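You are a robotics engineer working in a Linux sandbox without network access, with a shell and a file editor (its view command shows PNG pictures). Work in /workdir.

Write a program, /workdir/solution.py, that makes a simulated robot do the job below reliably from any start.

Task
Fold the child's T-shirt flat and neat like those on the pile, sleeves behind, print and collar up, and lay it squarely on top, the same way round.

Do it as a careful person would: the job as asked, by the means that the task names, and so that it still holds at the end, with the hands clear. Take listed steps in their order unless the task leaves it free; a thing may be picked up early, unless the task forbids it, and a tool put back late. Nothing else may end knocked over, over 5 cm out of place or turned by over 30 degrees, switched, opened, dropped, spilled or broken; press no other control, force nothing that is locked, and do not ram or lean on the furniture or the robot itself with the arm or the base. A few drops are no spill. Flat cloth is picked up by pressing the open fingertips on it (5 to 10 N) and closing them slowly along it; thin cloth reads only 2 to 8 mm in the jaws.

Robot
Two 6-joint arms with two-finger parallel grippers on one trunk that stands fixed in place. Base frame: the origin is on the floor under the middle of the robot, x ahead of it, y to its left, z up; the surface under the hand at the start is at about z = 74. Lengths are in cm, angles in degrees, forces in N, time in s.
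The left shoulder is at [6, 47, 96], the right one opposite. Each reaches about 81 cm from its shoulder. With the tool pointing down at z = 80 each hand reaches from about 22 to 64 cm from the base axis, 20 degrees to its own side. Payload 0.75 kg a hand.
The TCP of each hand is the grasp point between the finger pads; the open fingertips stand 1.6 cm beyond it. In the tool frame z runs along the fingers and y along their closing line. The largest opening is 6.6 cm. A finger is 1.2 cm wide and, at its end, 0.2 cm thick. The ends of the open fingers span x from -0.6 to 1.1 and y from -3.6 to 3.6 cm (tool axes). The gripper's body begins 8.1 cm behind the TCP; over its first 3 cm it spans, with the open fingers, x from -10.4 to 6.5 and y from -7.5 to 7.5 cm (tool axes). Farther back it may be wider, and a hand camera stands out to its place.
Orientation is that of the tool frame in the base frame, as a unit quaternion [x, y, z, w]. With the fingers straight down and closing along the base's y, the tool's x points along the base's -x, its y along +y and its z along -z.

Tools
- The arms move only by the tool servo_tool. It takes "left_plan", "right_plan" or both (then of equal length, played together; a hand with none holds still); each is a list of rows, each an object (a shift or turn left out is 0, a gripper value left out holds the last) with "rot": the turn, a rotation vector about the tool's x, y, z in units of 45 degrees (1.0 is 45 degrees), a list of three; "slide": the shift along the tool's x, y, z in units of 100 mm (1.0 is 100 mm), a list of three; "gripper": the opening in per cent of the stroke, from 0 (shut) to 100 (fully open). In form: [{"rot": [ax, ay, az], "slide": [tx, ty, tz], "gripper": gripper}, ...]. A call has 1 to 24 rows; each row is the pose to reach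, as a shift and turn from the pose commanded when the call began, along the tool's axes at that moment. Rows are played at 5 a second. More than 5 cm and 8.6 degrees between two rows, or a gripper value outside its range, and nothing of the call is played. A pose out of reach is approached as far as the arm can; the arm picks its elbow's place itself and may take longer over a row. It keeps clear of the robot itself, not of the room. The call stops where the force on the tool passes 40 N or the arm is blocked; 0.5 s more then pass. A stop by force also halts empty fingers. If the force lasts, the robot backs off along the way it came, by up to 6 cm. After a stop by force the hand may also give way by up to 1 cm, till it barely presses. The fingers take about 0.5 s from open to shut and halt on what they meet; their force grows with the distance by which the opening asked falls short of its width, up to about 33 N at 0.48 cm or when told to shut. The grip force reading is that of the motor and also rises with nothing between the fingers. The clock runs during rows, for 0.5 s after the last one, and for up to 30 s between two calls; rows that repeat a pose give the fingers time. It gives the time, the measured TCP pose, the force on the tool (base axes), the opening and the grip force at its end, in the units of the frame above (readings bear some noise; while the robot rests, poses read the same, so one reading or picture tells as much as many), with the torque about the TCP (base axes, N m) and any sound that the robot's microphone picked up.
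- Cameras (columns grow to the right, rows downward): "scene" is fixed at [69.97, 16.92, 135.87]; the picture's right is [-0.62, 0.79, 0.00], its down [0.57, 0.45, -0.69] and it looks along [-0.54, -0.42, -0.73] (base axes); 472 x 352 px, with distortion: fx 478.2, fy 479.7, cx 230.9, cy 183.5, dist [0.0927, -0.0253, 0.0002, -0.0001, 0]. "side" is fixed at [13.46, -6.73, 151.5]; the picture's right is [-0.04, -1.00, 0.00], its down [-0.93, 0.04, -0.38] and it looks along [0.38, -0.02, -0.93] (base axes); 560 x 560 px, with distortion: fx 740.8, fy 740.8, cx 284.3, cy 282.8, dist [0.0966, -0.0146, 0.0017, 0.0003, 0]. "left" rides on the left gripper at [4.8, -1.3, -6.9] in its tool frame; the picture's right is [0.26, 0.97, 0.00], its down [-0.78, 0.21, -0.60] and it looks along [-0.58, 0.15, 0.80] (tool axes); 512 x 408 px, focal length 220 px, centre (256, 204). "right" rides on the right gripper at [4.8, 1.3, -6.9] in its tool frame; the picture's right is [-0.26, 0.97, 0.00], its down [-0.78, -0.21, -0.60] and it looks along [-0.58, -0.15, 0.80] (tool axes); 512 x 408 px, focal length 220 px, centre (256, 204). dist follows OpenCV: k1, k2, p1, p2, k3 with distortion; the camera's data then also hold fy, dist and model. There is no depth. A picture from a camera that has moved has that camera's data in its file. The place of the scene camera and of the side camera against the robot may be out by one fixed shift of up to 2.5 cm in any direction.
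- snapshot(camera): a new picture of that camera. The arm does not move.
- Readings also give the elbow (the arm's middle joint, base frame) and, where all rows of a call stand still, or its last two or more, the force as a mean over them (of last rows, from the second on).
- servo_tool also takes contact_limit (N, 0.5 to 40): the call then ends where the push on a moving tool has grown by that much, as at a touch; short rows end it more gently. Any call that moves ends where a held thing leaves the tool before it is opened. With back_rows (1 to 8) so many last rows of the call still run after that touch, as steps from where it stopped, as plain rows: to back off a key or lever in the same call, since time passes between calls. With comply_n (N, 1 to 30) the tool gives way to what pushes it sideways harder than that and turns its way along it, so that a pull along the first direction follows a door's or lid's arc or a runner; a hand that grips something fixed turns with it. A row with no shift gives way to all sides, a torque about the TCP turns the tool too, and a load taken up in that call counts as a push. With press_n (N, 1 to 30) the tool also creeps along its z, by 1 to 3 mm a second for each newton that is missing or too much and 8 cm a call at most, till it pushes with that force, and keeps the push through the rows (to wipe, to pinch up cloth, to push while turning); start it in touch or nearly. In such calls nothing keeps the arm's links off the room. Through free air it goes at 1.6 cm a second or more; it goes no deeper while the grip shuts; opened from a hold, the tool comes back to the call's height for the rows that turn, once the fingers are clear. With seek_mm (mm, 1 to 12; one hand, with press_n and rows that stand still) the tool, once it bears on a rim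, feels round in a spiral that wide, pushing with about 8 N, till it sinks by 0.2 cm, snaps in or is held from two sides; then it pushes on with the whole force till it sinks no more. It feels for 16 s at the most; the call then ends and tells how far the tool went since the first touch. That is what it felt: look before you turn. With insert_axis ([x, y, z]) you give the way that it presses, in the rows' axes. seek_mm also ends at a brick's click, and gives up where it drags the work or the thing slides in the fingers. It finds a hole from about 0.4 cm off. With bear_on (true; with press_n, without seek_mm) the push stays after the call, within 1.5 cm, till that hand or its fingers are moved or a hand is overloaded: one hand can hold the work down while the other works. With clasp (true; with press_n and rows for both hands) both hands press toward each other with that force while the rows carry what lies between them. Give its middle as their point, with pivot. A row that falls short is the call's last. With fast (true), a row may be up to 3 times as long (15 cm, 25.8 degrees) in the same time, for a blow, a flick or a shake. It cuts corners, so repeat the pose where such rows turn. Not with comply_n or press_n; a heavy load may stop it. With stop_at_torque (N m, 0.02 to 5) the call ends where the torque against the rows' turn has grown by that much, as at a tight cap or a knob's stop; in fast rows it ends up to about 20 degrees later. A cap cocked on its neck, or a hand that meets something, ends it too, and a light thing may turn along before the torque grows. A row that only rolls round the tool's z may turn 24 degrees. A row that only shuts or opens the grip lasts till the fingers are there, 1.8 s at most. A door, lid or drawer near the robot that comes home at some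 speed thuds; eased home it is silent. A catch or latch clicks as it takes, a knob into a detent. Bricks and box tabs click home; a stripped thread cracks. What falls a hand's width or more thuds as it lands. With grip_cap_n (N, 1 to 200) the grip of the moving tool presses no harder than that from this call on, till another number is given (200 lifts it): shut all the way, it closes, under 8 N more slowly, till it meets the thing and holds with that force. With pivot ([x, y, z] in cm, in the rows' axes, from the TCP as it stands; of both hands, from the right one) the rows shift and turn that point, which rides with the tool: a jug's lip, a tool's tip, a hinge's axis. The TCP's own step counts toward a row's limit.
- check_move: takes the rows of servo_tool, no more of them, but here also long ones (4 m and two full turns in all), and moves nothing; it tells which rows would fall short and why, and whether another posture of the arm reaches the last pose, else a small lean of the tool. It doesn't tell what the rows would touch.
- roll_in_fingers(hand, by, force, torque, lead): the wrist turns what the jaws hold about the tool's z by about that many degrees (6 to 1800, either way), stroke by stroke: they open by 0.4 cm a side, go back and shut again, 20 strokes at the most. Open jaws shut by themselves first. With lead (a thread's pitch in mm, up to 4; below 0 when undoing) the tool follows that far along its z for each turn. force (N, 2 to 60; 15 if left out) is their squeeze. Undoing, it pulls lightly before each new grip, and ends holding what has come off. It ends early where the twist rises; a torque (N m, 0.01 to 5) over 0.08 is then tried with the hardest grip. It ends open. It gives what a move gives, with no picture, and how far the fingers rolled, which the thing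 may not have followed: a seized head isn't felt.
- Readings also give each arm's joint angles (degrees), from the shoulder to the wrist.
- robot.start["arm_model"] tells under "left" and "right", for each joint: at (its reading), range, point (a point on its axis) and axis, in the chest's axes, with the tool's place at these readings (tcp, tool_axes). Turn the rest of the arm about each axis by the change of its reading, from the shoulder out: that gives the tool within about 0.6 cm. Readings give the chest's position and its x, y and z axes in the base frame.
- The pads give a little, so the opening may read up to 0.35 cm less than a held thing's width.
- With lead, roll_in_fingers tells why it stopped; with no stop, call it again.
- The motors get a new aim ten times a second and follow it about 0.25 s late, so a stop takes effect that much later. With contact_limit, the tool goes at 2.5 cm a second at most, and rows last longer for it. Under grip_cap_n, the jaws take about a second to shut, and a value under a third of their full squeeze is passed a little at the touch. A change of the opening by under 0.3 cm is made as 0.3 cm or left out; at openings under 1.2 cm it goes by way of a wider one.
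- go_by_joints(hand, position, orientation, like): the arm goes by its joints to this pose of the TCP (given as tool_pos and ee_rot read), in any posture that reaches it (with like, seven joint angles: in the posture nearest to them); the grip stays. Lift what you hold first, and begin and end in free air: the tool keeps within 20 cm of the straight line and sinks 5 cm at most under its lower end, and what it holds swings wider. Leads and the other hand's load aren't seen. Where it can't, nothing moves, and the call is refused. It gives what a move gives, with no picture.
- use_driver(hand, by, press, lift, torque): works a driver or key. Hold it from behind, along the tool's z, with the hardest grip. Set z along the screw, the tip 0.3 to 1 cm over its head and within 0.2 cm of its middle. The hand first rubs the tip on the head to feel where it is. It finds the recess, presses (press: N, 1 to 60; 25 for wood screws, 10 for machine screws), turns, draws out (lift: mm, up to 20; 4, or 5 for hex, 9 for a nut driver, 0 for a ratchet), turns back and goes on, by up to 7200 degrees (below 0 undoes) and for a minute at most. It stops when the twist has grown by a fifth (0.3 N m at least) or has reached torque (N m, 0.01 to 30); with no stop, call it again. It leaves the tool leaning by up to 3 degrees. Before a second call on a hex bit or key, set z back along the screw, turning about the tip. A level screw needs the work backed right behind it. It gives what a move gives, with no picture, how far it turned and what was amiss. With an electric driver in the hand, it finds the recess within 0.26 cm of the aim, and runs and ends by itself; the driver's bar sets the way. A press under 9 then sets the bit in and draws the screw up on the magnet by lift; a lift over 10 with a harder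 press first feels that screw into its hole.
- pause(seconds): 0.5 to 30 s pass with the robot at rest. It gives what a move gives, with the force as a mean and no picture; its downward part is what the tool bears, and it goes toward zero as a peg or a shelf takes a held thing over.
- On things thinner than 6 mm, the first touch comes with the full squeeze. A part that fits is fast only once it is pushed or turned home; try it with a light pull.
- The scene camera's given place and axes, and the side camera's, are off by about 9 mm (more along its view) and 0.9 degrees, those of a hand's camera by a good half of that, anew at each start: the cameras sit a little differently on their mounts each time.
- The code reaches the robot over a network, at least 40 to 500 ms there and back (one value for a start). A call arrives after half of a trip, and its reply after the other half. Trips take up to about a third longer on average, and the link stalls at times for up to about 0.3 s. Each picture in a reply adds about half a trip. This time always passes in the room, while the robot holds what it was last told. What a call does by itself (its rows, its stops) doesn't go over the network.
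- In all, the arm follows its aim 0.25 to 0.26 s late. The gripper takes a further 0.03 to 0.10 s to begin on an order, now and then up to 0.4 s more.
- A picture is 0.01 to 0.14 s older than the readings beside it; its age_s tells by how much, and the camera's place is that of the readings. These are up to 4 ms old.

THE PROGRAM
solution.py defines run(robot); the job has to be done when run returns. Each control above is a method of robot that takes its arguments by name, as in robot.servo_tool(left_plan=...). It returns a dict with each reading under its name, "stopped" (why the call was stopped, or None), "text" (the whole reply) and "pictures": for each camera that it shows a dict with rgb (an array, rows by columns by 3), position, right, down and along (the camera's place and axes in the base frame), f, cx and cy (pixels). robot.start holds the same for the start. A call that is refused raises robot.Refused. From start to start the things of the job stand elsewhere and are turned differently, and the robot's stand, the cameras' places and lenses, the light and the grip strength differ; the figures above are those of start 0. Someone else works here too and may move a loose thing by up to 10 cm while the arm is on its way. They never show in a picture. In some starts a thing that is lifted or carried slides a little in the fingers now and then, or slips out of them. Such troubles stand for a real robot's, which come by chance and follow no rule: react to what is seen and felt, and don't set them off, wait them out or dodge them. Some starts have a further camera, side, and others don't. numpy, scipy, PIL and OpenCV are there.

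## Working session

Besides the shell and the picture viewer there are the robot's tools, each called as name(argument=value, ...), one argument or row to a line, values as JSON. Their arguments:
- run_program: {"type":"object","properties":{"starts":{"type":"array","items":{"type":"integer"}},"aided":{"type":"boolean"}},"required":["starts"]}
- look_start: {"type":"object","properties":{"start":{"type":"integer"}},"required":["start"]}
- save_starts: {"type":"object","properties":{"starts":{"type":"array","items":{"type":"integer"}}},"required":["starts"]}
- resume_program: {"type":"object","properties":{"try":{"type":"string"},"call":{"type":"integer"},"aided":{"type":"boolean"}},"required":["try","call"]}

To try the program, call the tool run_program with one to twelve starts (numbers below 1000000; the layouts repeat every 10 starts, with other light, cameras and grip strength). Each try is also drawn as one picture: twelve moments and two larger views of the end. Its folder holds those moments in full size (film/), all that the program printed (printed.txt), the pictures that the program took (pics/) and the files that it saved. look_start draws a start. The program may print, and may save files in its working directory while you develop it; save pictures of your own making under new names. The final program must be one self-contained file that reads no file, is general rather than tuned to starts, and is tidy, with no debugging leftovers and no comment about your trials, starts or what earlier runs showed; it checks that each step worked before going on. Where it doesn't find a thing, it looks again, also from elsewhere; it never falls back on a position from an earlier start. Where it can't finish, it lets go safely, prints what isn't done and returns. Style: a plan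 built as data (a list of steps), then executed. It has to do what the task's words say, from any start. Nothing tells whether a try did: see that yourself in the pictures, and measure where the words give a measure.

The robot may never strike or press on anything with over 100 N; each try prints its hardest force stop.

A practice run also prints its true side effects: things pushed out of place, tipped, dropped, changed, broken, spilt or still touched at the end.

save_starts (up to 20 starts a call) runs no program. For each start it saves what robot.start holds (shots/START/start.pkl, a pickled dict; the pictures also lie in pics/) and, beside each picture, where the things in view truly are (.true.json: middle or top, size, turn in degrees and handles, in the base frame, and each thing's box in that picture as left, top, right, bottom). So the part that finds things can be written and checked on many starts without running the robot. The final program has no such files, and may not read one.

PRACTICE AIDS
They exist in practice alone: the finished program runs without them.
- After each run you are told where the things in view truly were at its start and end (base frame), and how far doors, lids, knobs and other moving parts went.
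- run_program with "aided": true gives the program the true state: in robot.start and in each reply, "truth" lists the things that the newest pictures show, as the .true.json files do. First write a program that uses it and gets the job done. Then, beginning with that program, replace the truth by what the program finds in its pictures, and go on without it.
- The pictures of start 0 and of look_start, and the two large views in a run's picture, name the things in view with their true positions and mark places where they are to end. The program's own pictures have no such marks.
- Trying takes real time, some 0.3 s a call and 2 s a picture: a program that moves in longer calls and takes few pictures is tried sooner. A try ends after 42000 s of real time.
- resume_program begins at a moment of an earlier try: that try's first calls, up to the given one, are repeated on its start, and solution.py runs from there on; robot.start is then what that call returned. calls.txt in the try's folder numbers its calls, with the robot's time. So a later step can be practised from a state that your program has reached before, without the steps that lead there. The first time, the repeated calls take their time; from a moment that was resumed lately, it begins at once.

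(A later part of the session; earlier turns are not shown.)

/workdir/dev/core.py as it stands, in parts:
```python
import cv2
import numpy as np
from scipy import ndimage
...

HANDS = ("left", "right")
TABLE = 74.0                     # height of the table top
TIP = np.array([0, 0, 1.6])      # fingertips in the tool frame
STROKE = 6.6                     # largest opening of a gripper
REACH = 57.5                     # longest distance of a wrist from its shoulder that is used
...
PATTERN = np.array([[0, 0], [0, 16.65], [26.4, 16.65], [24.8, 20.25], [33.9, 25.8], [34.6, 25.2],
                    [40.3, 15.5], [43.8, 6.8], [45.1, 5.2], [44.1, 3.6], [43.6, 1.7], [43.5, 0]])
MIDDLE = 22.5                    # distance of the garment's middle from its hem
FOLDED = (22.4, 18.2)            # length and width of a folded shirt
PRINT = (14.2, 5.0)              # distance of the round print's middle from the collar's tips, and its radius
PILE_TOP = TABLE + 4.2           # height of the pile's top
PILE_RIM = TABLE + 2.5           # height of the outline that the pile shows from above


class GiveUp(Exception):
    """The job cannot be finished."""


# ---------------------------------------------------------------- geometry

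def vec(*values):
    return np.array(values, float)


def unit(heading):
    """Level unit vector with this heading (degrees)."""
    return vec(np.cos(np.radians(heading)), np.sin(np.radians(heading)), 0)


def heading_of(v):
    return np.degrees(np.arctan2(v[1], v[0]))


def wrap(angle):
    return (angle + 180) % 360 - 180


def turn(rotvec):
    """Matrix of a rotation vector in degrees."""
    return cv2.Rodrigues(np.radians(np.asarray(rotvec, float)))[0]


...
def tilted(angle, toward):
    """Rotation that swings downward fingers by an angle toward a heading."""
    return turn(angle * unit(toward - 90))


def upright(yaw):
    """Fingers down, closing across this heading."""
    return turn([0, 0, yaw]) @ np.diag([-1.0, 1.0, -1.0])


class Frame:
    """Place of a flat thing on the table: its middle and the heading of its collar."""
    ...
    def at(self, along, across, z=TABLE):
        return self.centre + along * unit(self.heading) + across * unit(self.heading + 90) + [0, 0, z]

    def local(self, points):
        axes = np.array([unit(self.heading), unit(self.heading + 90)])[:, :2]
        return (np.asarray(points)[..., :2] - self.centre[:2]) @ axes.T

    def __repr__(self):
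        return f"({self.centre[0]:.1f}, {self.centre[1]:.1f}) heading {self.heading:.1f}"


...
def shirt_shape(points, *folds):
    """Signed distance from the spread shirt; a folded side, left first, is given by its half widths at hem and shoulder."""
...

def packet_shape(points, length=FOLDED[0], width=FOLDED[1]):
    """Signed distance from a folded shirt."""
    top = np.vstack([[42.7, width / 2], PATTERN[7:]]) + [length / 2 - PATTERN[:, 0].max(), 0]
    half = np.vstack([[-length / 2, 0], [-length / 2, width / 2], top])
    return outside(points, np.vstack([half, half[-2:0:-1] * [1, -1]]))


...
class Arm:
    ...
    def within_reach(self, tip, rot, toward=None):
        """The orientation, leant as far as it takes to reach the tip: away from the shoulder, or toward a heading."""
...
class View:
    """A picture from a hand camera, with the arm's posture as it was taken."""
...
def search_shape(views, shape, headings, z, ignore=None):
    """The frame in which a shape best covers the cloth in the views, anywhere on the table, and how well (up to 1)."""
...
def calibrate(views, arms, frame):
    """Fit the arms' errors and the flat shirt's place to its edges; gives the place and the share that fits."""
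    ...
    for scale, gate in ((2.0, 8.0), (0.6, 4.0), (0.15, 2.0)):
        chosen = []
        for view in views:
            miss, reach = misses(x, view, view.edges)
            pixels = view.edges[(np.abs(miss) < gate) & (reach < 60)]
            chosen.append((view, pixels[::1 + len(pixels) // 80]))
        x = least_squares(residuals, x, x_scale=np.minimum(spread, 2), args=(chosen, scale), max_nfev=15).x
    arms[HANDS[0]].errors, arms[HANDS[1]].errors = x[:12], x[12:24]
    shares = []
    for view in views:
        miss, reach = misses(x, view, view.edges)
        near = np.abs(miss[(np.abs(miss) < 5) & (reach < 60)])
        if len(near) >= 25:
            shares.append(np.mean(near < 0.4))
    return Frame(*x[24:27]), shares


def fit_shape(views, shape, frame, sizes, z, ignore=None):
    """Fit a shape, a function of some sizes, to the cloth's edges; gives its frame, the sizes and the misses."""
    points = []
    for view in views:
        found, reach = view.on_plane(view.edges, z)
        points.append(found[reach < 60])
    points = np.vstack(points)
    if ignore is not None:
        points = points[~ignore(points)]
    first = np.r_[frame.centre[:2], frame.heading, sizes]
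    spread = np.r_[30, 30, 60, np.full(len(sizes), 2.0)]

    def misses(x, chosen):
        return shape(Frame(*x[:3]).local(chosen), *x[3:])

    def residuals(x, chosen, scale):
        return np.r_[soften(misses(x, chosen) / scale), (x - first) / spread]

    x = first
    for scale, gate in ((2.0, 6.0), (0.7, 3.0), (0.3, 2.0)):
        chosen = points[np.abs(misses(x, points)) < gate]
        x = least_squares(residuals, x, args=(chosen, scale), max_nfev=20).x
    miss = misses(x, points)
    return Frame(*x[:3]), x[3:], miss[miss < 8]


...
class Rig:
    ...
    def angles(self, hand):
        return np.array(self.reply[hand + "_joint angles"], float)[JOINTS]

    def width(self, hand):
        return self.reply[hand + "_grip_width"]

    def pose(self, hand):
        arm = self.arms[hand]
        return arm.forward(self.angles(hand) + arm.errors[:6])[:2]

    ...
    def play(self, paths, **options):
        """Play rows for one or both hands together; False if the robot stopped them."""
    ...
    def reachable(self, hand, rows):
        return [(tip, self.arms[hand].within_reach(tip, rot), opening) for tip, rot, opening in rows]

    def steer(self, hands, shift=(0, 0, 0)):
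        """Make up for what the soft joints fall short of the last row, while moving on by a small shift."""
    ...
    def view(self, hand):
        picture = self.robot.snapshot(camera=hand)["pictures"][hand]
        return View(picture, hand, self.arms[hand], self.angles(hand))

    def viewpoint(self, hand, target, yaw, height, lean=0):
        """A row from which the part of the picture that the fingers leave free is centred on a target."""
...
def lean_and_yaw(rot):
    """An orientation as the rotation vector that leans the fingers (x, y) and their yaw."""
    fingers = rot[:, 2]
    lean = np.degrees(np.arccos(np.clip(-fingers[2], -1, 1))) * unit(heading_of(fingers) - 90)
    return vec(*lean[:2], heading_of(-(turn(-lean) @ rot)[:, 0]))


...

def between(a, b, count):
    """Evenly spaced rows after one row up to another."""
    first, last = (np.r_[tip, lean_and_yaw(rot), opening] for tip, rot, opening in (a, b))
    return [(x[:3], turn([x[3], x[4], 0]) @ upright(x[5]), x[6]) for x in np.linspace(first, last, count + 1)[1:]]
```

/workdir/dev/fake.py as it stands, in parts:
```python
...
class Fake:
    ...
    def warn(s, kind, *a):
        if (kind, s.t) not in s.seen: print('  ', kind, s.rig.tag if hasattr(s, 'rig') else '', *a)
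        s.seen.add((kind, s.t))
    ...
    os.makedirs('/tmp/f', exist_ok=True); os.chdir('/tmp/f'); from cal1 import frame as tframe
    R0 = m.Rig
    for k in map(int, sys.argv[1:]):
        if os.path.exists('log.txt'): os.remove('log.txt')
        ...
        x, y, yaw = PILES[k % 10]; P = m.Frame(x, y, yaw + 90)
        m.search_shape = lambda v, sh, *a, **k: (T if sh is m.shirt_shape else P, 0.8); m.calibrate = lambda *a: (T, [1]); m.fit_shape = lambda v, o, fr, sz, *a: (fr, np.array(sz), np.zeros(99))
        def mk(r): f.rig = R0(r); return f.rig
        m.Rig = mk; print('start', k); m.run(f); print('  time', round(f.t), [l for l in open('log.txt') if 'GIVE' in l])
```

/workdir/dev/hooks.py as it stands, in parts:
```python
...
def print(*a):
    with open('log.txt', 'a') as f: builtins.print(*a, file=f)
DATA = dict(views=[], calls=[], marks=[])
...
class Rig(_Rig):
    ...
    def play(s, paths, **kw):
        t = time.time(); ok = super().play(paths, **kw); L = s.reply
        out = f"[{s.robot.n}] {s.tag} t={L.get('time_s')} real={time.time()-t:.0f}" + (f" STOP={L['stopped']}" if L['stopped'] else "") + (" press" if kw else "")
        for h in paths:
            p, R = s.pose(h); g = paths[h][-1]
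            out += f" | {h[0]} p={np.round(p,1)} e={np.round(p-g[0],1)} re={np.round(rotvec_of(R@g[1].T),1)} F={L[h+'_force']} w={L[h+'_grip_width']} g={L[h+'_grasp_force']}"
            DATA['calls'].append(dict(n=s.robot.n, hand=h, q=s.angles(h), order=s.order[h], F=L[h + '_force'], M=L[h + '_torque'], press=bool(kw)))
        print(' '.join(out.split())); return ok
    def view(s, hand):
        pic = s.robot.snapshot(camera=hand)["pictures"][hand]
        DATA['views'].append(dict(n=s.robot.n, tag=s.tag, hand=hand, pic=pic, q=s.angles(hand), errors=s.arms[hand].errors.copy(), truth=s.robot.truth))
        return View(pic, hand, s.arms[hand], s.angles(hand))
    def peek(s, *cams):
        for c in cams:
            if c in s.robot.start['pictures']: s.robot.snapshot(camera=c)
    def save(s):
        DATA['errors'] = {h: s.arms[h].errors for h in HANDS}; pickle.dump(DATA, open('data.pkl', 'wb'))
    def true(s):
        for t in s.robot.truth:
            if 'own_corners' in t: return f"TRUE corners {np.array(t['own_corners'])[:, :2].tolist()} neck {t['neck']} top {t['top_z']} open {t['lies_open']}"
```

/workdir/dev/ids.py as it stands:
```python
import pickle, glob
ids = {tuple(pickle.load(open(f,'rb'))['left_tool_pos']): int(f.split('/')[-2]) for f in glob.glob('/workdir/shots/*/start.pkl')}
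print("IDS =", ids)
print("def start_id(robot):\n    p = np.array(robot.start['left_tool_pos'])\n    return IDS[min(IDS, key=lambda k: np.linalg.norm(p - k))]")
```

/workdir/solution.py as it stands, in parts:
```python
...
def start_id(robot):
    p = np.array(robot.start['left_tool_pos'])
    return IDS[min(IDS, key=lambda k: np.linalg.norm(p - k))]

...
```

View /workdir/runs/008_start0/film.png

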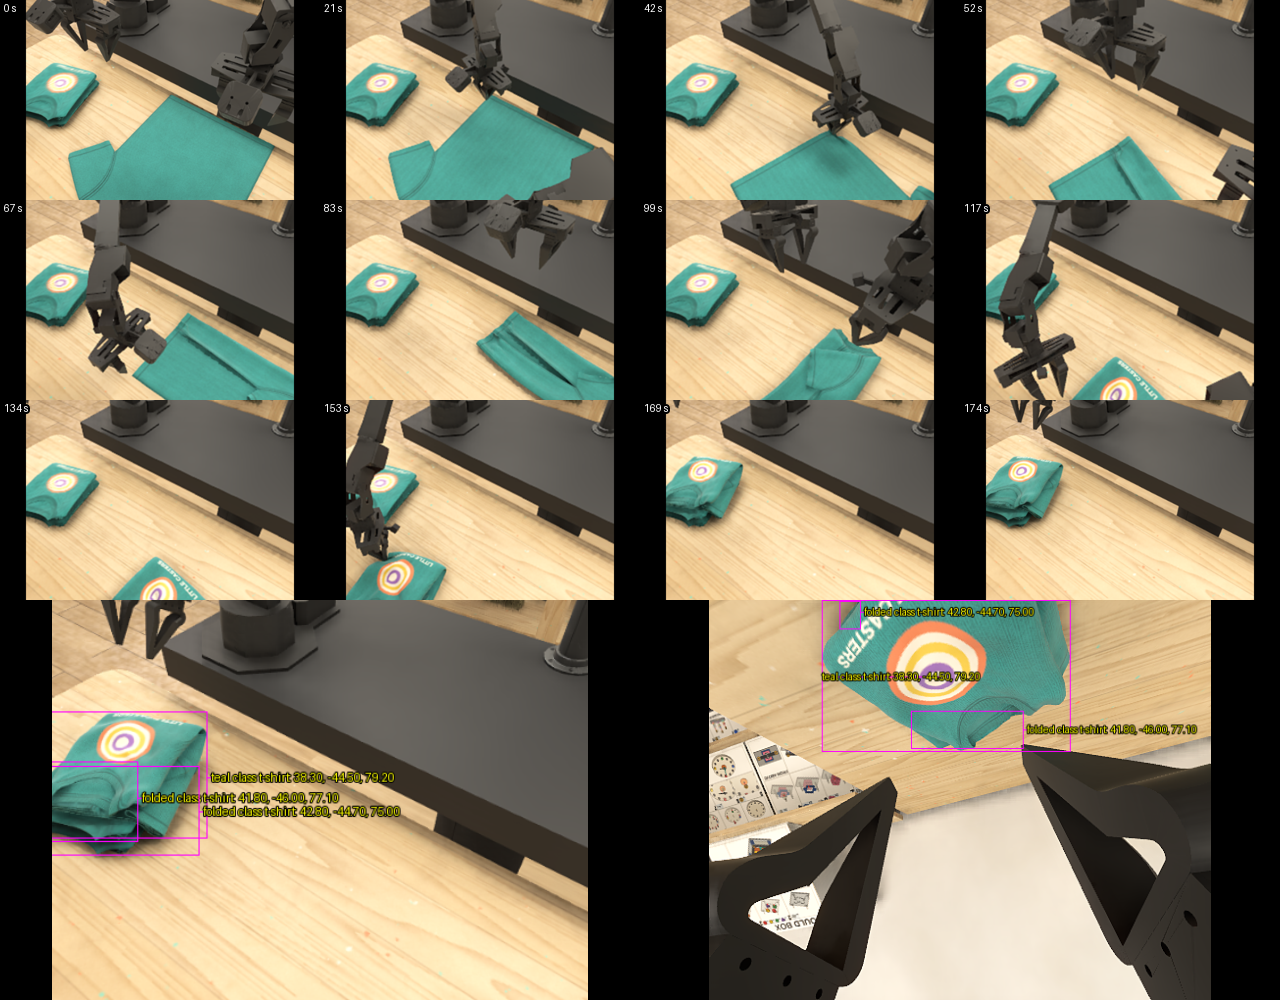

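```bash
cd /workdir/dev; cp core.py core8.py
python3 - <<'E'
s = open('core.py').read()
s = s.replace('''MIDDLE = 22.5                    # distance of the garment's middle from its hem
''', '''MIDDLE = 22.5                    # distance of the garment's middle from its hem
SHOULDERS = 42.3                 # distance of the shoulder line from the hem, where the sides are folded
''')
s = s.replace('''HANDS = ("left", "right")
''', '''HANDS = ("left", "right")
SIDE = {"left": 1, "right": -1}
UP = np.array([0, 0, 1.0])
''')
s = s.replace('''    """The job cannot be finished."""
''', '''    """The job cannot be finished."""


class Setback(GiveUp):
    """A step did not work, but left things so that it can be tried again."""
''')
s = s.replace('''    def __repr__(self):
        return f"({self.centre[0]''', '''    def moved(self, along, across=0, by=0):
        return Frame(*self.at(along, across)[:2], self.heading + by)

    def toward(self, other, shares):
        """A frame on the way to another; shares of the way in x, y and heading."""
        x, y, turned = shares * np.r_[(other.centre - self.centre)[:2], wrap(other.heading - self.heading)]
        return Frame(self.centre[0] + x, self.centre[1] + y, self.heading + turned)

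    def off(self, other):
        """Distance and angle from another frame."""
        return np.linalg.norm(self.centre - other.centre), abs(wrap(self.heading - other.heading))

    def __repr__(self):
        return f"({self.centre[0]''')
s = s.replace('''def packet_shape(points''', '''def strip_shape(points, hem, left, right):
    """Signed distance from the shirt with both sides folded in, given its half widths."""
    return shirt_shape(points, hem, left, hem, right)


def packet_shape(points''')
s = s.replace('''def fit_shape(views, shape, frame, sizes, z, ignore=None):''', '''def fit_shape(views, shape, frame, sizes, z, ignore=None, swing=60):''')
s = s.replace("spread = np.r_[30, 30, 60, np.full", "spread = np.r_[30, 30, swing, np.full")
i = s.index('def between(a, b, count):')
s = s[:i] + '''def blend(a, b, share):
    """The row at a share of the way from one row to another."""
    first, last = (np.r_[tip, lean_and_yaw(rot), opening] for tip, rot, opening in (a, b))
    x = first + (last - first) * share
    return x[:3], turn([x[3], x[4], 0]) @ upright(x[5]), x[6]


def shares(count):
    return np.linspace(0, 1, count + 1)[1:]


def between(a, b, count):
    """Evenly spaced rows after one row up to another."""
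    return [blend(a, b, share) for share in shares(count)]


def shifted(row, shift):
    return row[0] + shift, row[1], row[2]
'''
s = s.replace("    shares = []\n", "    fits = []\n").replace("shares.append(np.mean(near < 0.4))", "fits.append(np.mean(near < 0.4))").replace("return Frame(*x[24:27]), shares", "return Frame(*x[24:27]), fits")
s = s.replace('''    def toward(self, other, shares):
        """A frame on the way to another; shares of the way in x, y and heading."""
        x, y, turned = shares * np''', '''    def toward(self, other, share):
        """A frame at a share of the way to another; x, y and heading may each have their own share."""
        x, y, turned = share * np''')
open('core.py', 'w').write(s)
E
cat > job.py <<'E'


# ---------------------------------------------------------------- handling cloth

P = dict(lag=0.6, side_open=5.4, side_depth=3.4, side_bias=2.0, near=(9.0, 9.8), far=(9.3, 10.0), hem_brush=2.0, hem_rise=1.0,
         sh_depth=3.9, sh_open=6.0, sh_bias=4.0, sh_in=1.6, back=25.0, high=24.0, via=19.5, short=3.4, lay_z=2.4, lay_lean=15, lay_brush=3.0,
         tow="side", tow_depth=4.5, tow_bias=14, tow_lift=9.0, tow_along=1.0, tow_short=0.0, tow_z=1.0, tow_brush=1.5, tow_open=4.5, touch=(-4, -2))


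class Hands(Rig):
    """The ways in which the hands touch cloth."""

    def holds(self, hand):
        return 0.12 < self.width(hand) < 1.3

    def land(self, rows, height=6.0):
        """Bring the fingertips down from above to just over these rows."""
        self.move({hand: shifted(row, height * UP) for hand, row in rows.items()})
        self.move({hand: shifted(row, 2.0 * UP) for hand, row in rows.items()}, pace=2.2)
        self.steer(rows, -1.7 * UP)

    def press(self, paths, force):
        """Play rows while pressing on the table; the first rows stand still until the force has built up."""
        done = self.play({hand: [self.goal[hand]] * 3 + path for hand, path in paths.items()}, press_n=force)
        self.trim.update({hand: np.zeros(3) for hand in paths})
        return done

    def slide(self, start, goal, touches, yaw, spread=0.0, lead=(1, 1, 1), opening=0.0, z=TABLE):
        """Slide cloth from one frame to another under fingertips that press on it and keep it taut."""
        def row(hand, share):
            frame = start.toward(goal, np.minimum(1, share * vec(*lead)))
            tip = frame.at(*touches[hand], z)
            return tip, self.arms[hand].within_reach(tip, upright(frame.heading + yaw)), opening

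        distance, angle = start.off(goal)
        count = int(np.clip(distance / 2 + angle / 5, 4, 19))
        self.land({hand: row(hand, 0) for hand in touches})
        paths = {hand: [] for hand in touches}
        for share in np.linspace(0, 1, count + 1):
            rows = {hand: row(hand, share) for hand in touches}
            middle = np.mean([tip for tip, _, _ in rows.values()], axis=0)
            for hand, now in rows.items():
                apart = unit(heading_of(now[0] - middle)) * spread * (1 + share) / 2
                paths[hand].append(shifted(now, apart + 0.3 * UP))
        self.press(paths, 4)
        self.play({hand: self.reachable(hand, [shifted(self.goal[hand], vec(0, SIDE[hand] * y, up))
                                               for y, up in ((0, 2), (0, 4.5), (3, 7), (7, 9))]) for hand in touches})

    def pinch_row(self, hand, grip, opening, bias):
        """The open hand with its inner finger over a grip's point, raised by the bias angle."""
        arm = self.arms[hand]
        tip = grip.point - opening / 2 * (np.cos(np.radians(bias)) * unit(grip.inward) - np.sin(np.radians(bias)) * UP)
        away = grip.inward + 90 * np.sign(unit(grip.inward + 90) @ (tip - arm.shoulder))
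        for angle in np.arange(bias, bias - 12, -0.5):
            rot = arm.within_reach(tip, tilted(grip.splay, away) @ tilted(angle, grip.inward) @ upright(grip.yaw), away)
            if rot[2, 2] < -0.8:
                break
        return tip, rot, opening

    def pinch(self, grips, opening, bias):
        """Gather edges of cloth: the inner finger stays on its point while the outer one closes in from the table."""
        grips, empty = dict(grips), list(grips)
        for attempt in range(3):
            self.land({hand: self.pinch_row(hand, grips[hand], opening, bias) for hand in empty}, 3.0 if attempt else 6.0)
            paths = {}
            for hand in empty:
                tip, rot, _ = self.goal[hand]
                way = np.cos(np.radians(bias)) * unit(grips[hand].inward) - 0.6 * np.sin(np.radians(bias)) * UP
                paths[hand] = [(tip + way * (opening / 2 + P["lag"]) * (1 - gap / opening), rot, gap)
                               for gap in (*np.linspace(opening, 1.4, 5)[1:], 0, 0, 0)]
            closed = self.press(paths, 6)
            empty = [hand for hand in empty if not self.holds(hand) or self.width(hand) < 0.17]
            if not empty:
                return grips
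            self.release({hand: grips[hand].inward + 180 for hand in empty}, brush=0, opening=opening, height=3)
            for hand in empty:
                grips[hand] = grips[hand]._replace(point=grips[hand].point + closed * 0.7 * unit(grips[hand].inward))
        self.release({hand: grip.inward + 180 for hand, grip in grips.items() if hand not in empty})
        raise Setback("the fingers did not catch the cloth")

    def release(self, ways, brush=3.0, opening=3.0, rise=0.4, height=7.0):
        """Open one finger along a heading, stroke the gathered edge flat that way and rise."""
        paths = {}
        for hand, way in ways.items():
            tip, rot, _ = self.goal[hand]
            stroke = unit(way) * (brush[hand] if isinstance(brush, dict) else brush) + UP * (rise[hand] if isinstance(rise, dict) else rise)
            opened = tip + unit(way) * opening / 2
            rows = [(tip + (opened - tip) * share, rot, opening * share) for share in (0.5, 1, 1)]
            rows += [(opened + stroke * share, rot, opening) for share in shares(3)]
            rows += [shifted(rows[-1], UP * height * share) for share in (0.25, 0.55, 1)]
            paths[hand] = self.reachable(hand, rows)
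        if paths:
            self.play(paths)

    def carry(self, paths):
        """Carry pinched cloth along rows; False if it was lost on the way."""
        done = self.play({hand: self.reachable(hand, path) for hand, path in paths.items()})
        return done and all(self.holds(hand) for hand in paths)


# ---------------------------------------------------------------- the job

class Job:
    """What is known of the shirt and the pile, and the steps that change it."""

    def __init__(self, robot):
        self.hands = Hands(robot)
        self.shirt, self.shape, self.sizes, self.top = None, shirt_shape, (), TABLE + 0.3
        self.pile = None

    def on_pile(self, points):
        return packet_shape(self.pile.local(points)) < 2.0

    def on_shirt(self, points):
        return self.shape(self.shirt.local(points), *self.sizes) < 2.0

    def look(self, frame, aims, z=TABLE):
        """Views of places in a frame; an aim is (along, across, the hand's yaw, the camera's height, lean)."""
        self.hands.move({hand: self.hands.viewpoint(hand, frame.at(along, across, z), *stance)
                         for hand, (along, across, *stance) in aims.items()})
        return [self.hands.view(hand) for hand in aims]

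    def locate(self, guess, aims):
        views = self.look(guess, aims)
        self.shirt, self.sizes, misses = fit_shape(views, self.shape, guess, self.sizes, self.top, self.on_pile)
        return misses

    def survey(self):
        hands = self.hands
        views = [View(hands.robot.start["pictures"][hand], hand, hands.arms[hand], hands.angles(hand)) for hand in HANDS]
        views += self.look(Frame(42, 0, 0), {"left": (0, 16, 0, 38), "right": (0, -26, 0, 38)})
        shirt, score = search_shape(views, shirt_shape, range(-45, 46, 5), TABLE)
        for aims in ({"left": (10, 18, -40, 22), "right": (-14, -14, -80, 22)},
                     {"left": (12, 14, 50, 28), "right": (8, -18, 10, 20)},
                     {"left": (-14, 15, 90, 20), "right": (8, -16, 85, 28)}):
            views += self.look(shirt, aims)
        self.shirt, fits = calibrate(views, hands.arms, shirt)
        for hand in HANDS:
            hands.goal[hand] = (*hands.pose(hand), STROKE)
        self.pile, score = search_shape(views, printed_shape, range(0, 360, 10), PILE_RIM, self.on_shirt)

    def shift(self, goal, aims, **how):
        self.hands.slide(self.shirt, goal, **how)
        self.locate(goal, aims)

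    def fold_side(self, side, aims):
        shirt, hands = self.shirt, self.hands
        widths = P["near"] if side > 0 else P["far"]
        ends = shirt.at(-MIDDLE, side * widths[0]), shirt.at(SHOULDERS - MIDDLE, side * widths[1])
        crease = unit(heading_of(ends[1] - ends[0]))
        inward, twists = shirt.heading - side * 90, {"left": side * 15, "right": 0}
        edges = {"left": shirt.at(32 - MIDDLE, side * 24.65), "right": shirt.at(2 - MIDDLE, side * PATTERN[1, 1])}
        grips = hands.pinch({hand: Grip(edges[hand] + P["side_depth"] * unit(inward + twists[hand]), inward + twists[hand],
                                        shirt.heading + twists[hand]) for hand in HANDS}, P["side_open"], P["side_bias"])
        paths = {}
        for hand, grip in grips.items():
            foot = ends[0] + crease * ((grip.point - ends[0]) @ crease)
            height = 2.0 if hand == "left" and side < 0 else 1.5
            last = (2 * foot - grip.point + height * UP, upright(shirt.heading - twists[hand]), 0)
            rise = 0.85 * np.linalg.norm(foot - grip.point)
            paths[hand] = [shifted(blend(hands.goal[hand], last, (1 - np.cos(angle)) / 2), rise * np.sin(angle) * UP)
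                           for angle in np.pi * shares(16)]
        hands.carry(paths)
        hands.steer(HANDS)
        hands.release({hand: inward - twists[hand] for hand in HANDS}, brush={"left": 3.0, "right": 3.0 if side > 0 else P["hem_brush"]},
                      rise={"left": 0.4, "right": 0.4 if side > 0 else P["hem_rise"]})
        if side > 0:
            self.sizes = widths
        else:
            self.shape, self.top = strip_shape, TABLE + 0.5
            self.sizes = ((self.sizes[0] + widths[0]) / 2, self.sizes[1], widths[1])
        self.locate(shirt, aims)

    def fold_in_half(self, aims):
        hands, (_, left, right) = self.hands, self.sizes
        bar = self.shirt.moved(SHOULDERS - P["sh_depth"] - MIDDLE, (left - right) / 2, -180)
        bar.heading = wrap(bar.heading)
        half = max((left + right) / 2 - P["sh_in"], 7.2)
        splay = {"left": 8, "right": 20}
        grips = hands.pinch({hand: Grip(bar.at(0, SIDE[hand] * half), bar.heading - SIDE[hand] * 10,
                                        bar.heading + SIDE[hand] * 80, splay[hand]) for hand in HANDS}, P["sh_open"], P["sh_bias"])
        deeper = {hand: bar.local(grip.point)[0] for hand, grip in grips.items()}

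        def row(hand, frame, height, lean=0.0, late=0.0):
            rot = tilted(lean, frame.heading + 180) @ upright(frame.heading + SIDE[hand] * 88)
            rot = tilted(splay[hand] + late * (20 - splay[hand]), frame.heading - SIDE[hand] * 90) @ rot
            return frame.at(deeper[hand] * (1 - 2 * late), SIDE[hand] * (half + 0.3), TABLE + height), rot, 0

        back = P["back"] - bar.centre[0]
        hands.carry({hand: [row(hand, bar.moved(back * share ** 2), P["high"] * share) for share in shares(11)] for hand in HANDS})
        top = bar.moved(back)
        lying = 48.5 - P["high"]
        guess = top.moved(lying - MIDDLE, 0, 180)
        found, _, misses = fit_shape([hands.view(hand) for hand in HANDS], lambda points: strip_shape(points, *self.sizes), guess, (), self.top,
                                     lambda points: (top.local(points)[:, 0] < lying - 12) | self.on_pile(points), swing=1.0)
        hem = found.moved(-MIDDLE, 0, 0)
        hem.heading = wrap(found.heading - 180)
        end = hem.moved(-P["short"])
        via = top.toward(hem.moved(-20), vec(1, 1, 1))
        paths = {}
        for hand in HANDS:
            paths[hand] = [row(hand, top.toward(via, share), P["high"] + (P["via"] - P["high"]) * share) for share in shares(3)]
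            for share in shares(11):
                forth = 0.2 * share + 0.8 * np.sin(share * np.pi / 2)
                up = 0.2 * (1 - share) + 0.8 * np.cos(share * np.pi / 2)
                paths[hand].append(row(hand, via.toward(end, forth), P["lay_z"] + (P["via"] - P["lay_z"]) * up, P["lay_lean"] * share, share))
        hands.carry(paths)
        hands.steer(HANDS)
        hands.release({hand: end.heading for hand in HANDS}, brush=P["lay_brush"])
        self.shape, self.sizes, self.top = printed_shape, FOLDED, TABLE + 1.0
        self.locate(hem.moved(1.5 - FOLDED[0] / 2), aims)

    def locate_pile(self):
        self.hands.move({"left": (vec(40, 32, 86), tilted(50, -80) @ upright(-80), STROKE)})
        near = self.pile
        views = self.look(near, {"right": (0, 0, 90, 33)}, PILE_RIM)
        guess, score = search_shape(views, printed_shape, range(-180, 180, 10), PILE_RIM,
                                    lambda points: (np.linalg.norm(near.local(points), axis=1) > 24) | self.on_shirt(points))
        self.pile, _, misses = fit_shape(views, printed_shape, guess, (), PILE_RIM, self.on_shirt)

    def dock(self):
        goal = self.pile.moved(0, 25) if P["tow"] == "side" else self.pile.moved(29)
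        self.hands.slide(self.shirt, goal, {"right": P["touch"]}, 0, opening=6.0, z=TABLE + 1.0)
        self.locate(goal, {"right": (0, 0, goal.heading, 33)})

    def tow(self):
        hands, (length, width) = self.hands, np.clip(self.sizes, (21, 16.5), (26, 21))
        if P["tow"] == "side":
            hitch, inward, yaw = (P["tow_along"], P["tow_depth"] - width / 2), 90, 0
        else:
            hitch, inward, yaw = (P["tow_depth"] - length / 2, 0), 0, -90
        grip = Grip(self.shirt.at(*hitch), self.shirt.heading + inward, self.shirt.heading + yaw)
        grip = hands.pinch({"right": grip}, 6.4, P["tow_bias"])["right"]
        lifted = (grip.point - 1.5 * unit(grip.inward) + P["tow_lift"] * UP, upright(grip.yaw), 0)
        tip = self.pile.at(*self.shirt.local(grip.point), PILE_TOP + P["tow_z"] + 1.5) + P["tow_short"] * unit(self.pile.heading + inward)
        over = (np.r_[tip[:2], lifted[0][2]], upright(self.pile.heading + yaw), 0)
        hands.carry({"right": between(hands.goal["right"], lifted, 5)})
        rows = [shifted(blend(lifted, over, share), (tip - over[0]) * share ** 3) for share in shares(16)]
        hands.carry({"right": rows[:8]})
        hands.carry({"right": rows[8:]})
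        hands.steer(["right"], -1.5 * UP)
        hands.release({"right": self.pile.heading + inward + 180}, P["tow_brush"], P["tow_open"], 0.8)


PLAN = [
    ("survey", Job.survey, {}),
    ("turned", Job.shift, dict(goal=Frame(49, 11, 75), touches={"left": (14, 14), "right": (-16, -13.5)}, yaw=-15, spread=1.0, lead=(2.5, 1.5, 1),
                               aims={"left": (12, 12, 0, 34), "right": (-14, 7, 0, 34)})),
    ("near", Job.fold_side, dict(side=1, aims={"left": (12, 4, 0, 34), "right": (-14, 4, 0, 34)})),
    ("dragged", Job.shift, dict(goal=Frame(31.5, 13, 90), touches={"left": (13.5, 6), "right": (-18.5, 5)}, yaw=-90, spread=0.5,
                                aims={"left": (12, 0, 0, 34), "right": (-14, 0, 0, 34)})),
    ("far", Job.fold_side, dict(side=-1, aims={"left": (12, 2, 0, 34), "right": (-14, 2, 0, 34)})),
    ("strip", Job.shift, dict(goal=Frame(48.5, 0, 180), touches={"left": (18.5, 0), "right": (-5, 0)}, yaw=-110, spread=0.7,
                              aims={"left": (3, -5, 90, 34, 15), "right": (3, 5, -90, 34, 25)})),
    ("half", Job.fold_in_half, dict(aims={"left": (0, 5, 80, 34, 15), "right": (0, -5, -80, 34, 25)})),
    ("pile", Job.locate_pile, {}),
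    ("dock", Job.dock, {}),
    ("tow", Job.tow, {}),
]
E
python3 - <<'E'
s = open('/workdir/dev/core.py').read()
s = s.replace("import cv2\n", "from collections import namedtuple\n\nimport cv2\n", 1)
s = s.replace('''class GiveUp(Exception):''', '''# Where cloth is pinched: the point under the inner finger, the heading into the cloth, the hand's yaw and its splay.
Grip = namedtuple("Grip", "point inward yaw splay", defaults=[0])


class GiveUp(Exception):''', 1).replace("from above\n\n\n# Where", "from above\n\n# Where")
open('/workdir/dev/core.py', 'w').write(s)
E
cat > tail.py <<'E'


# ---- dev instrumentation
def wrap_method(cls, name, before=None, after=None):
    f = getattr(cls, name)
    def g(s, *a, **k):
        if before: before(s, *a, **k)
        r = f(s, *a, **k)
        if after: after(s, r, *a, **k)
        return r
    setattr(cls, name, g)
def wrap_function(name, after):
    f = globals()[name]
    def g(*a, **k):
        r = f(*a, **k); after(r, *a, **k); return r
    globals()[name] = g
J = {}
def sub(rig, what): rig.tag = J['step'] + ' ' + what
def _fit(r, views, shape, frame, *a, **k):
    m = r[2]; print("FIT", J['rig'].tag, "guess", frame, "->", r[0], np.array(r[1]), "n", len(m), "share", np.mean(np.abs(m) < 0.6).round(2) if len(m) else 0, "out", np.percentile(m, [2, 98]) if len(m) else 0, J['rig'].true())
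    DATA['marks'].append(dict(n=J['rig'].robot.n, tag=J['rig'].tag, frame=(*r[0].centre[:2], r[0].heading), sizes=r[1]))
wrap_function('fit_shape', _fit)
wrap_function('search_shape', lambda r, *a, **k: print("SEARCH", *r))
wrap_function('calibrate', lambda r, v, arms, f: print("CAL", r[0], np.array(r[1]), arms["left"].errors, arms["right"].errors, J['rig'].true()))
def _pressed(s, r, paths, force):
    if force >= 6:
        print("PINCH", s.tag, r, {h: (s.width(h), "tilt", float(np.degrees(np.arcsin(s.pose(h)[1][2, 1])).round(1))) for h in paths})
        for h in paths: s.view(h)
wrap_method(Hands, 'press', after=_pressed)
wrap_method(Hands, 'pinch', before=lambda s, *a, **k: sub(s, 'pinch'))
wrap_method(Hands, 'slide', before=lambda s, *a, **k: sub(s, 'slide'))
def _carried(s, r, paths):
    if not r: print("LOST", s.tag, {h: s.width(h) for h in paths})
    if J['step'] == 'tow':
        for h in HANDS: s.view(h)
        s.peek("scene"); print("WATCH", {h: s.width(h) for h in paths}, s.true())
wrap_method(Hands, 'carry', before=lambda s, *a, **k: sub(s, 'carry'), after=_carried)
def _release(s, ways, *a, **k):
    sub(s, 'release')
    for h in ways: s.view(h)
    print("RELEASE", s.tag, s.true())
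wrap_method(Hands, 'release', before=_release)
wrap_method(Job, 'look', before=lambda s, *a, **k: sub(s.hands, 'look'))
def piles(rig): return [(t['centre'], t['yaw'] + 90) for t in rig.robot.truth if 'yaw' in t]
def inspect(job, tag, stances):
    rig = job.hands; J['step'] = tag
    for yaw, ht, lean in stances: job.look(job.pile, {"right": (0, 0, job.pile.heading + yaw, ht, lean)}, 79)
    rig.view("left"); rig.peek("scene", "side"); print("LAID", tag, job.pile, piles(rig), rig.true()); rig.save()
def run(robot):
    k = start_id(robot); P.update(VAR.get(k, {})); print(k, P)
    job = Job(robot); rig = J['rig'] = job.hands
    try:
        for name, action, arguments in PLAN:
            J['step'] = rig.tag = name; action(job, **arguments); rig.save()
        extra(job)
    except GiveUp as e: print("GIVE UP", e)
    finally: rig.save()
E
cat > v9.py <<'E'
VAR = {1: {}, 2: dict(tow_bias=8, tow_depth=3.8, lay_lean=0, sh_bias=2), 3: dict(tow_bias=20, tow_lift=7, sh_bias=6, short=2.6, lag=0.0), 4: dict(tow_lift=12, tow_depth=3.5, lay_lean=20, touch=(-6, -4), lag=1.0),
       5: dict(tow_bias=8, tow_depth=5, tow_lift=7, sh_depth=3.3, short=2.8, hem_brush=3, hem_rise=1.5), 8: dict(tow_bias=3, tow_depth=4, via=17.5, lay_z=3.0, touch=(-7, 0)),
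       10: dict(tow_depth=3, tow_bias=14, tow_brush=3, sh_in=1.0, lay_z=1.8, hem_brush=1), 16: dict(tow_z=2, tow_open=3, tow_brush=0, tow_along=0, lay_brush=4.5, touch=(2, -5), side_depth=2.8, side_open=4.8),
       0: dict(tow="spine", tow_lift=10, tow_depth=4, touch=(-7, 0)), 6: dict(tow="spine", tow_lift=7, tow_depth=3.2, tow_bias=8, lay_lean=8, sh_depth=4.4, short=3.8),
       7: dict(tow="spine", tow_lift=13, tow_depth=4.5, touch=(-6, -3), via=21.5), 9: dict(tow="spine", tow_lift=8.5, tow_depth=3.5, tow_bias=20, lay_lean=20, sh_bias=2, lag=1.0)}
def extra(job):
    inspect(job, 'laid', ((90, 30, 0), (0, 30, 0), (0, 18, 35)))
    k = start_id(job.hands.robot); J['step'] = 'nudge'
    move = [(0, 2.5, 0), (0, 0, 10), (2.5, 0, 0), (0, -2.5, -8)][k % 4]; print("NUDGE", move)
    job.hands.slide(job.pile, job.pile.moved(*move), {"right": (0, 0)}, 0, opening=6.6, z=PILE_TOP + 1.0)
    inspect(job, 'nudged', ((0, 30, 0),))
E
cat > mk.sh <<'E'
cd /workdir/dev; (cat core.py; python3 ids.py; cat hooks.py job.py tail.py $1) > ../solution.py
E
sh mk.sh v9.py
python3 - <<'E'
s = open('/workdir/dev/fake.py').read()
s = s.replace("    R0 = m.Rig\n", "    P0 = dict(m.P)\n")
s = s.replace("lambda v, o, fr, sz, *a: (fr", "lambda v, o, fr, sz, *a, **k: (fr")
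s = s.replace("        def mk(r): f.rig = R0(r); return f.rig\n        m.Rig = mk; print", "        m.P.update(P0); print")
s = s.replace("s.rig.tag if hasattr(s, 'rig') else ''", "m.J['rig'].tag")
open('/workdir/dev/fake.py', 'w').write(s)
E
time python3 fake.py 0 1 2 3 4 5 6 7 8 9 10 16
```

```text
start 0
  time 170 []
start 1
  time 166 []
start 2
  time 164 []
start 3
  time 165 []
start 4
  time 165 []
start 5
  time 167 []
start 6
  time 171 []
start 7
  time 171 []
start 8
  time 164 []
start 9
  time 171 []
start 10
  time 166 []
start 16
  time 167 []
real	0m48.240s
user	0m44.487s
sys	0m3.543s
```

```bash
cd /workdir/dev; python3 - <<'E'
s = open('hooks.py').read()
s = s.replace("        print(' '.join(out.split())); return ok", "        print(' '.join(out.split()))\n        if L['stopped'] or any(np.linalg.norm(s.pose(h)[0] - paths[h][-1][0]) > 3 for h in paths): print('TEXT', L.get('text', '')[:400].replace('\\n', ' / '))\n        return ok")
open('hooks.py', 'w').write(s)
E
sh mk.sh v9.py; python3 fake.py 1
```

```text
start 1
  time 166 []
```

run_program(
  starts=[0,1,2,3,4,5,6,7,8,9,10,16],
  aided=true,
)

```text
start 0: the program ran to its end; ended at 188 s after 130 calls; force stops 0; side effects: none; picture: runs/009_start0/film.png
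truly, at the start (base frame, cm): teal class t-shirt middle [42.6, -0.9, 74.2], its own corners (two of the hem, then the upper outer ends) [[20.0, -18.2, 74.2], [19.0, 15.1, 74.2], [53.3, 24.7, 74.3], [54.8, -25.8, 74.3]], the middle of its top edge [62.9, -0.3, 74.2], 100% lying open; folded class t-shirt middle [41.8, -45.9, 77.1], turned -74.0 degrees; folded class t-shirt middle [42.8, -44.7, 75.0], turned -77.0 degrees
truly, at the end (base frame, cm): teal class t-shirt middle [41.6, -45.0, 79.5], its own corners (two of the hem, then the upper outer ends) [[48.2, -41.7, 78.9], [48.3, -43.9, 78.9], [43.6, -37.9, 80.1], [45.6, -38.2, 79.0]], the middle of its top edge [52.9, -43.3, 77.1], 25% lying open; folded class t-shirt middle [41.1, -46.3, 77.1], turned -73.0 degrees; folded class t-shirt middle [42.7, -44.8, 75.0], turned -77.0 degrees

start 1: the program ran to its end; ended at 190 s after 130 calls; force stops 0; side effects: none; picture: runs/009_start1/film.png
truly, at the start (base frame, cm): teal class t-shirt middle [42.3, 14.7, 74.2], its own corners (two of the hem, then the upper outer ends) [[19.4, -2.3, 74.2], [18.9, 31.0, 74.2], [53.3, 40.1, 74.2], [54.2, -10.3, 74.3]], the middle of its top edge [62.6, 15.0, 74.2], 100% lying open; folded class t-shirt middle [45.2, -32.6, 77.1], turned -118.0 degrees; folded class t-shirt middle [46.1, -32.3, 75.0], turned -121.0 degrees
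truly, at the end (base frame, cm): teal class t-shirt middle [45.1, -30.3, 79.5], its own corners (two of the hem, then the upper outer ends) [[51.3, -33.9, 79.5], [50.0, -36.4, 79.1], [51.0, -27.4, 80.7], [51.5, -25.1, 79.2]], the middle of its top edge [53.7, -38.1, 78.3], 26% lying open; folded class t-shirt middle [44.8, -33.6, 77.1], turned -118.0 degrees; folded class t-shirt middle [46.0, -32.4, 75.0], turned -121.0 degrees

start 2: the program ran to its end; ended at 196 s after 130 calls; force stops 0; side effects: none; picture: runs/009_start2/film.png
truly, at the start (base frame, cm): teal class t-shirt middle [48.4, 10.5, 74.2], its own corners (two of the hem, then the upper outer ends) [[26.3, -7.4, 74.2], [24.3, 25.8, 74.2], [58.4, 36.4, 74.3], [61.3, -14.0, 74.3]], the middle of its top edge [68.7, 11.7, 74.2], 100% lying open; folded class t-shirt middle [43.3, -32.3, 77.1], turned -106.0 degrees; folded class t-shirt middle [44.3, -32.2, 75.0], turned -109.0 degrees
truly, at the end (base frame, cm): teal class t-shirt middle [43.1, -29.6, 79.5], its own corners (two of the hem, then the upper outer ends) [[49.4, -32.5, 79.5], [48.2, -35.6, 79.5], [48.7, -25.9, 80.4], [49.9, -24.5, 79.9]], the middle of its top edge [52.5, -36.9, 78.3], 27% lying open; folded class t-shirt middle [43.3, -32.3, 77.1], turned -106.0 degrees; folded class t-shirt middle [44.3, -32.2, 75.0], turned -109.0 degrees

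start 3: the program ran to its end; ended at 230 s after 130 calls; force stops 0; side effects: none; picture: runs/009_start3/film.png
truly, at the start (base frame, cm): teal class t-shirt middle [45.1, 9.2, 74.2], its own corners (two of the hem, then the upper outer ends) [[24.0, -10.0, 74.2], [20.2, 23.1, 74.2], [53.7, 35.5, 74.3], [59.3, -14.6, 74.3]], the middle of its top edge [65.3, 11.4, 74.2], 100% lying open; folded class t-shirt middle [41.5, -40.5, 77.1], turned -104.0 degrees; folded class t-shirt middle [42.5, -40.6, 75.0], turned -107.0 degrees
truly, at the end (base frame, cm): teal class t-shirt middle [41.1, -37.9, 78.4], its own corners (two of the hem, then the upper outer ends) [[48.8, -38.8, 79.7], [47.6, -43.0, 79.1], [45.2, -33.6, 79.3], [46.1, -31.1, 76.7]], the middle of its top edge [51.0, -43.7, 78.3], 25% lying open; folded class t-shirt middle [42.3, -48.4, 77.1], turned -81.0 degrees; folded class t-shirt middle [42.5, -41.5, 75.0], turned -106.0 degrees

start 4: the program ran to its end; ended at 184 s after 130 calls; force stops 0; side effects: none; picture: runs/009_start4/film.png
truly, at the start (base frame, cm): teal class t-shirt middle [47.2, 14.1, 74.2], its own corners (two of the hem, then the upper outer ends) [[27.6, -6.6, 74.2], [21.3, 26.1, 74.2], [53.7, 41.1, 74.3], [63.2, -8.5, 74.3]], the middle of its top edge [67.1, 18.0, 74.2], 100% lying open; folded class t-shirt middle [48.2, -34.6, 77.1], turned -62.0 degrees; folded class t-shirt middle [48.8, -34.2, 75.0], turned -65.0 degrees
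truly, at the end (base frame, cm): teal class t-shirt middle [46.5, -33.0, 79.4], its own corners (two of the hem, then the upper outer ends) [[53.4, -29.7, 79.0], [54.9, -31.6, 79.2], [45.8, -26.5, 80.0], [47.8, -27.0, 79.0]], the middle of its top edge [56.6, -29.5, 78.3], 25% lying open; folded class t-shirt middle [48.2, -34.6, 77.1], turned -62.0 degrees; folded class t-shirt middle [48.8, -34.2, 75.0], turned -65.0 degrees

start 5: the program ran to its end; ended at 175 s after 130 calls; force stops 0; side effects: none; picture: runs/009_start5/film.png
truly, at the start (base frame, cm): teal class t-shirt middle [43.8, -12.1, 74.2], its own corners (two of the hem, then the upper outer ends) [[22.1, -30.6, 74.2], [19.4, 2.5, 74.2], [53.2, 13.9, 74.3], [57.3, -36.4, 74.3]], the middle of its top edge [64.0, -10.5, 74.2], 100% lying open
truly, at the end (base frame, cm): teal class t-shirt middle [49.2, -53.4, 79.4], its own corners (two of the hem, then the upper outer ends) [[57.1, -56.3, 79.5], [55.8, -58.0, 79.2], [54.2, -49.7, 80.6], [54.3, -47.3, 78.6]], the middle of its top edge [59.3, -58.3, 78.3], 24% lying open; folded class t-shirt middle [51.0, -58.2, 77.1], turned -98.0 degrees; folded class t-shirt middle [52.0, -56.5, 75.0], turned -107.0 degrees

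start 6: the program ran to its end; ended at 75 s after 51 calls; force stops 1, the hardest at 51 N; side effects: none; picture: runs/009_start6/film.png
truly, at the start (base frame, cm): teal class t-shirt middle [46.0, -8.2, 74.2], its own corners (two of the hem, then the upper outer ends) [[23.5, -25.7, 74.2], [22.3, 7.6, 74.2], [56.6, 17.5, 74.3], [58.4, -33.0, 74.3]], the middle of its top edge [66.3, -7.4, 74.2], 100% lying open; folded class t-shirt middle [38.8, -52.4, 77.1], turned -70.0 degrees; folded class t-shirt middle [39.6, -51.4, 75.0], turned -73.0 degrees
truly, at the end (base frame, cm): teal class t-shirt middle [45.4, 6.6, 74.5], its own corners (two of the hem, then the upper outer ends) [[46.6, -19.7, 74.2], [33.0, -12.6, 75.7], [53.3, 16.9, 75.8], [69.0, 7.9, 74.2]], the middle of its top edge [50.0, 26.7, 74.2], 74% lying open

start 7: the program ran to its end; ended at 174 s after 130 calls; force stops 0; side effects: none; picture: runs/009_start7/film.png
truly, at the start (base frame, cm): teal class t-shirt middle [42.8, -4.4, 74.2], its own corners (two of the hem, then the upper outer ends) [[20.8, -22.5, 74.2], [18.6, 10.7, 74.2], [52.6, 21.6, 74.3], [55.9, -28.8, 74.3]], the middle of its top edge [63.0, -3.0, 74.2], 100% lying open; folded class t-shirt middle [43.7, -50.4, 77.1], turned -65.0 degrees; folded class t-shirt middle [44.4, -49.8, 75.0], turned -68.0 degrees
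truly, at the end (base frame, cm): teal class t-shirt middle [43.8, -49.7, 79.4], its own corners (two of the hem, then the upper outer ends) [[49.6, -44.6, 78.9], [51.3, -48.4, 79.4], [43.2, -42.9, 80.4], [45.7, -41.0, 79.1]], the middle of its top edge [55.1, -46.8, 77.2], 27% lying open; folded class t-shirt middle [43.6, -50.4, 77.1], turned -65.0 degrees; folded class t-shirt middle [44.4, -49.8, 75.0], turned -68.0 degrees

start 8: the program ran to its end; ended at 184 s after 139 calls; force stops 1, the hardest at 40 N; side effects: none; picture: runs/009_start8/film.png
truly, at the start (base frame, cm): teal class t-shirt middle [48.7, 9.4, 74.2], its own corners (two of the hem, then the upper outer ends) [[22.2, -1.1, 74.2], [30.2, 31.2, 74.2], [65.9, 31.2, 74.3], [53.8, -17.8, 74.3]], the middle of its top edge [68.4, 4.6, 74.2], 100% lying open; folded class t-shirt middle [42.3, -28.5, 77.1], turned -91.0 degrees; folded class t-shirt middle [43.3, -28.3, 75.0], turned -94.0 degrees
truly, at the end (base frame, cm): teal class t-shirt middle [41.7, -25.5, 79.3], its own corners (two of the hem, then the upper outer ends) [[48.8, -25.0, 79.2], [49.1, -29.0, 79.0], [45.2, -19.9, 80.9], [46.9, -22.8, 79.1]], the middle of its top edge [52.9, -28.5, 78.3], 25% lying open; folded class t-shirt middle [42.5, -30.1, 77.1], turned -89.0 degrees; folded class t-shirt middle [43.3, -28.7, 75.0], turned -93.0 degrees

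start 9: the program ran to its end; ended at 203 s after 130 calls; force stops 0; side effects: none; picture: runs/009_start9/film.png
truly, at the start (base frame, cm): teal class t-shirt middle [43.3, 3.6, 74.2], its own corners (two of the hem, then the upper outer ends) [[20.5, -13.4, 74.2], [19.9, 19.9, 74.2], [54.4, 29.0, 74.3], [55.2, -21.4, 74.3]], the middle of its top edge [63.6, 4.0, 74.2], 100% lying open; folded class t-shirt middle [39.6, -35.3, 77.1], turned -72.0 degrees; folded class t-shirt middle [40.5, -34.2, 75.0], turned -75.0 degrees
truly, at the end (base frame, cm): teal class t-shirt middle [38.9, -34.1, 79.5], its own corners (two of the hem, then the upper outer ends) [[46.1, -31.8, 79.3], [47.4, -31.9, 79.4], [39.4, -28.5, 80.1], [38.3, -26.0, 79.7]], the middle of its top edge [50.0, -30.8, 78.2], 24% lying open; folded class t-shirt middle [39.6, -35.3, 77.1], turned -72.0 degrees; folded class t-shirt middle [40.5, -34.2, 75.0], turned -75.0 degrees

start 10: the program ran to its end; ended at 184 s after 130 calls; force stops 0; side effects: none; picture: runs/009_start10/film.png
truly, at the start (base frame, cm): teal class t-shirt middle [42.6, -0.9, 74.2], its own corners (two of the hem, then the upper outer ends) [[20.0, -18.2, 74.2], [19.0, 15.1, 74.2], [53.3, 24.7, 74.3], [54.8, -25.7, 74.3]], the middle of its top edge [62.9, -0.3, 74.2], 100% lying open; folded class t-shirt middle [41.9, -45.9, 77.1], turned -74.0 degrees; folded class t-shirt middle [42.8, -44.7, 75.0], turned -77.0 degrees
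truly, at the end (base frame, cm): teal class t-shirt middle [42.3, -44.9, 79.6], its own corners (two of the hem, then the upper outer ends) [[49.0, -41.9, 79.2], [49.3, -45.9, 79.2], [45.0, -38.7, 80.0], [47.1, -40.0, 79.0]], the middle of its top edge [53.7, -44.9, 78.3], 26% lying open; folded class t-shirt middle [41.9, -45.9, 77.1], turned -74.0 degrees; folded class t-shirt middle [42.8, -44.7, 75.0], turned -77.0 degrees

start 16: the program ran to its end; ended at 175 s after 130 calls; force stops 0; side effects: none; picture: runs/009_start16/film.png
truly, at the start (base frame, cm): teal class t-shirt middle [46.0, -8.2, 74.2], its own corners (two of the hem, then the upper outer ends) [[23.5, -25.7, 74.2], [22.3, 7.6, 74.2], [56.6, 17.5, 74.3], [58.4, -33.0, 74.3]], the middle of its top edge [66.3, -7.4, 74.2], 100% lying open; folded class t-shirt middle [38.8, -52.4, 77.1], turned -70.0 degrees; folded class t-shirt middle [39.6, -51.4, 75.0], turned -73.0 degrees
truly, at the end (base frame, cm): teal class t-shirt middle [35.4, -49.5, 79.0], its own corners (two of the hem, then the upper outer ends) [[42.5, -47.0, 79.1], [43.5, -50.3, 79.0], [37.2, -42.3, 79.4], [38.7, -41.1, 77.3]], the middle of its top edge [46.8, -48.6, 78.3], 25% lying open; folded class t-shirt middle [39.7, -53.8, 77.1], turned -64.0 degrees; folded class t-shirt middle [39.7, -51.6, 75.0], turned -72.0 degrees
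```

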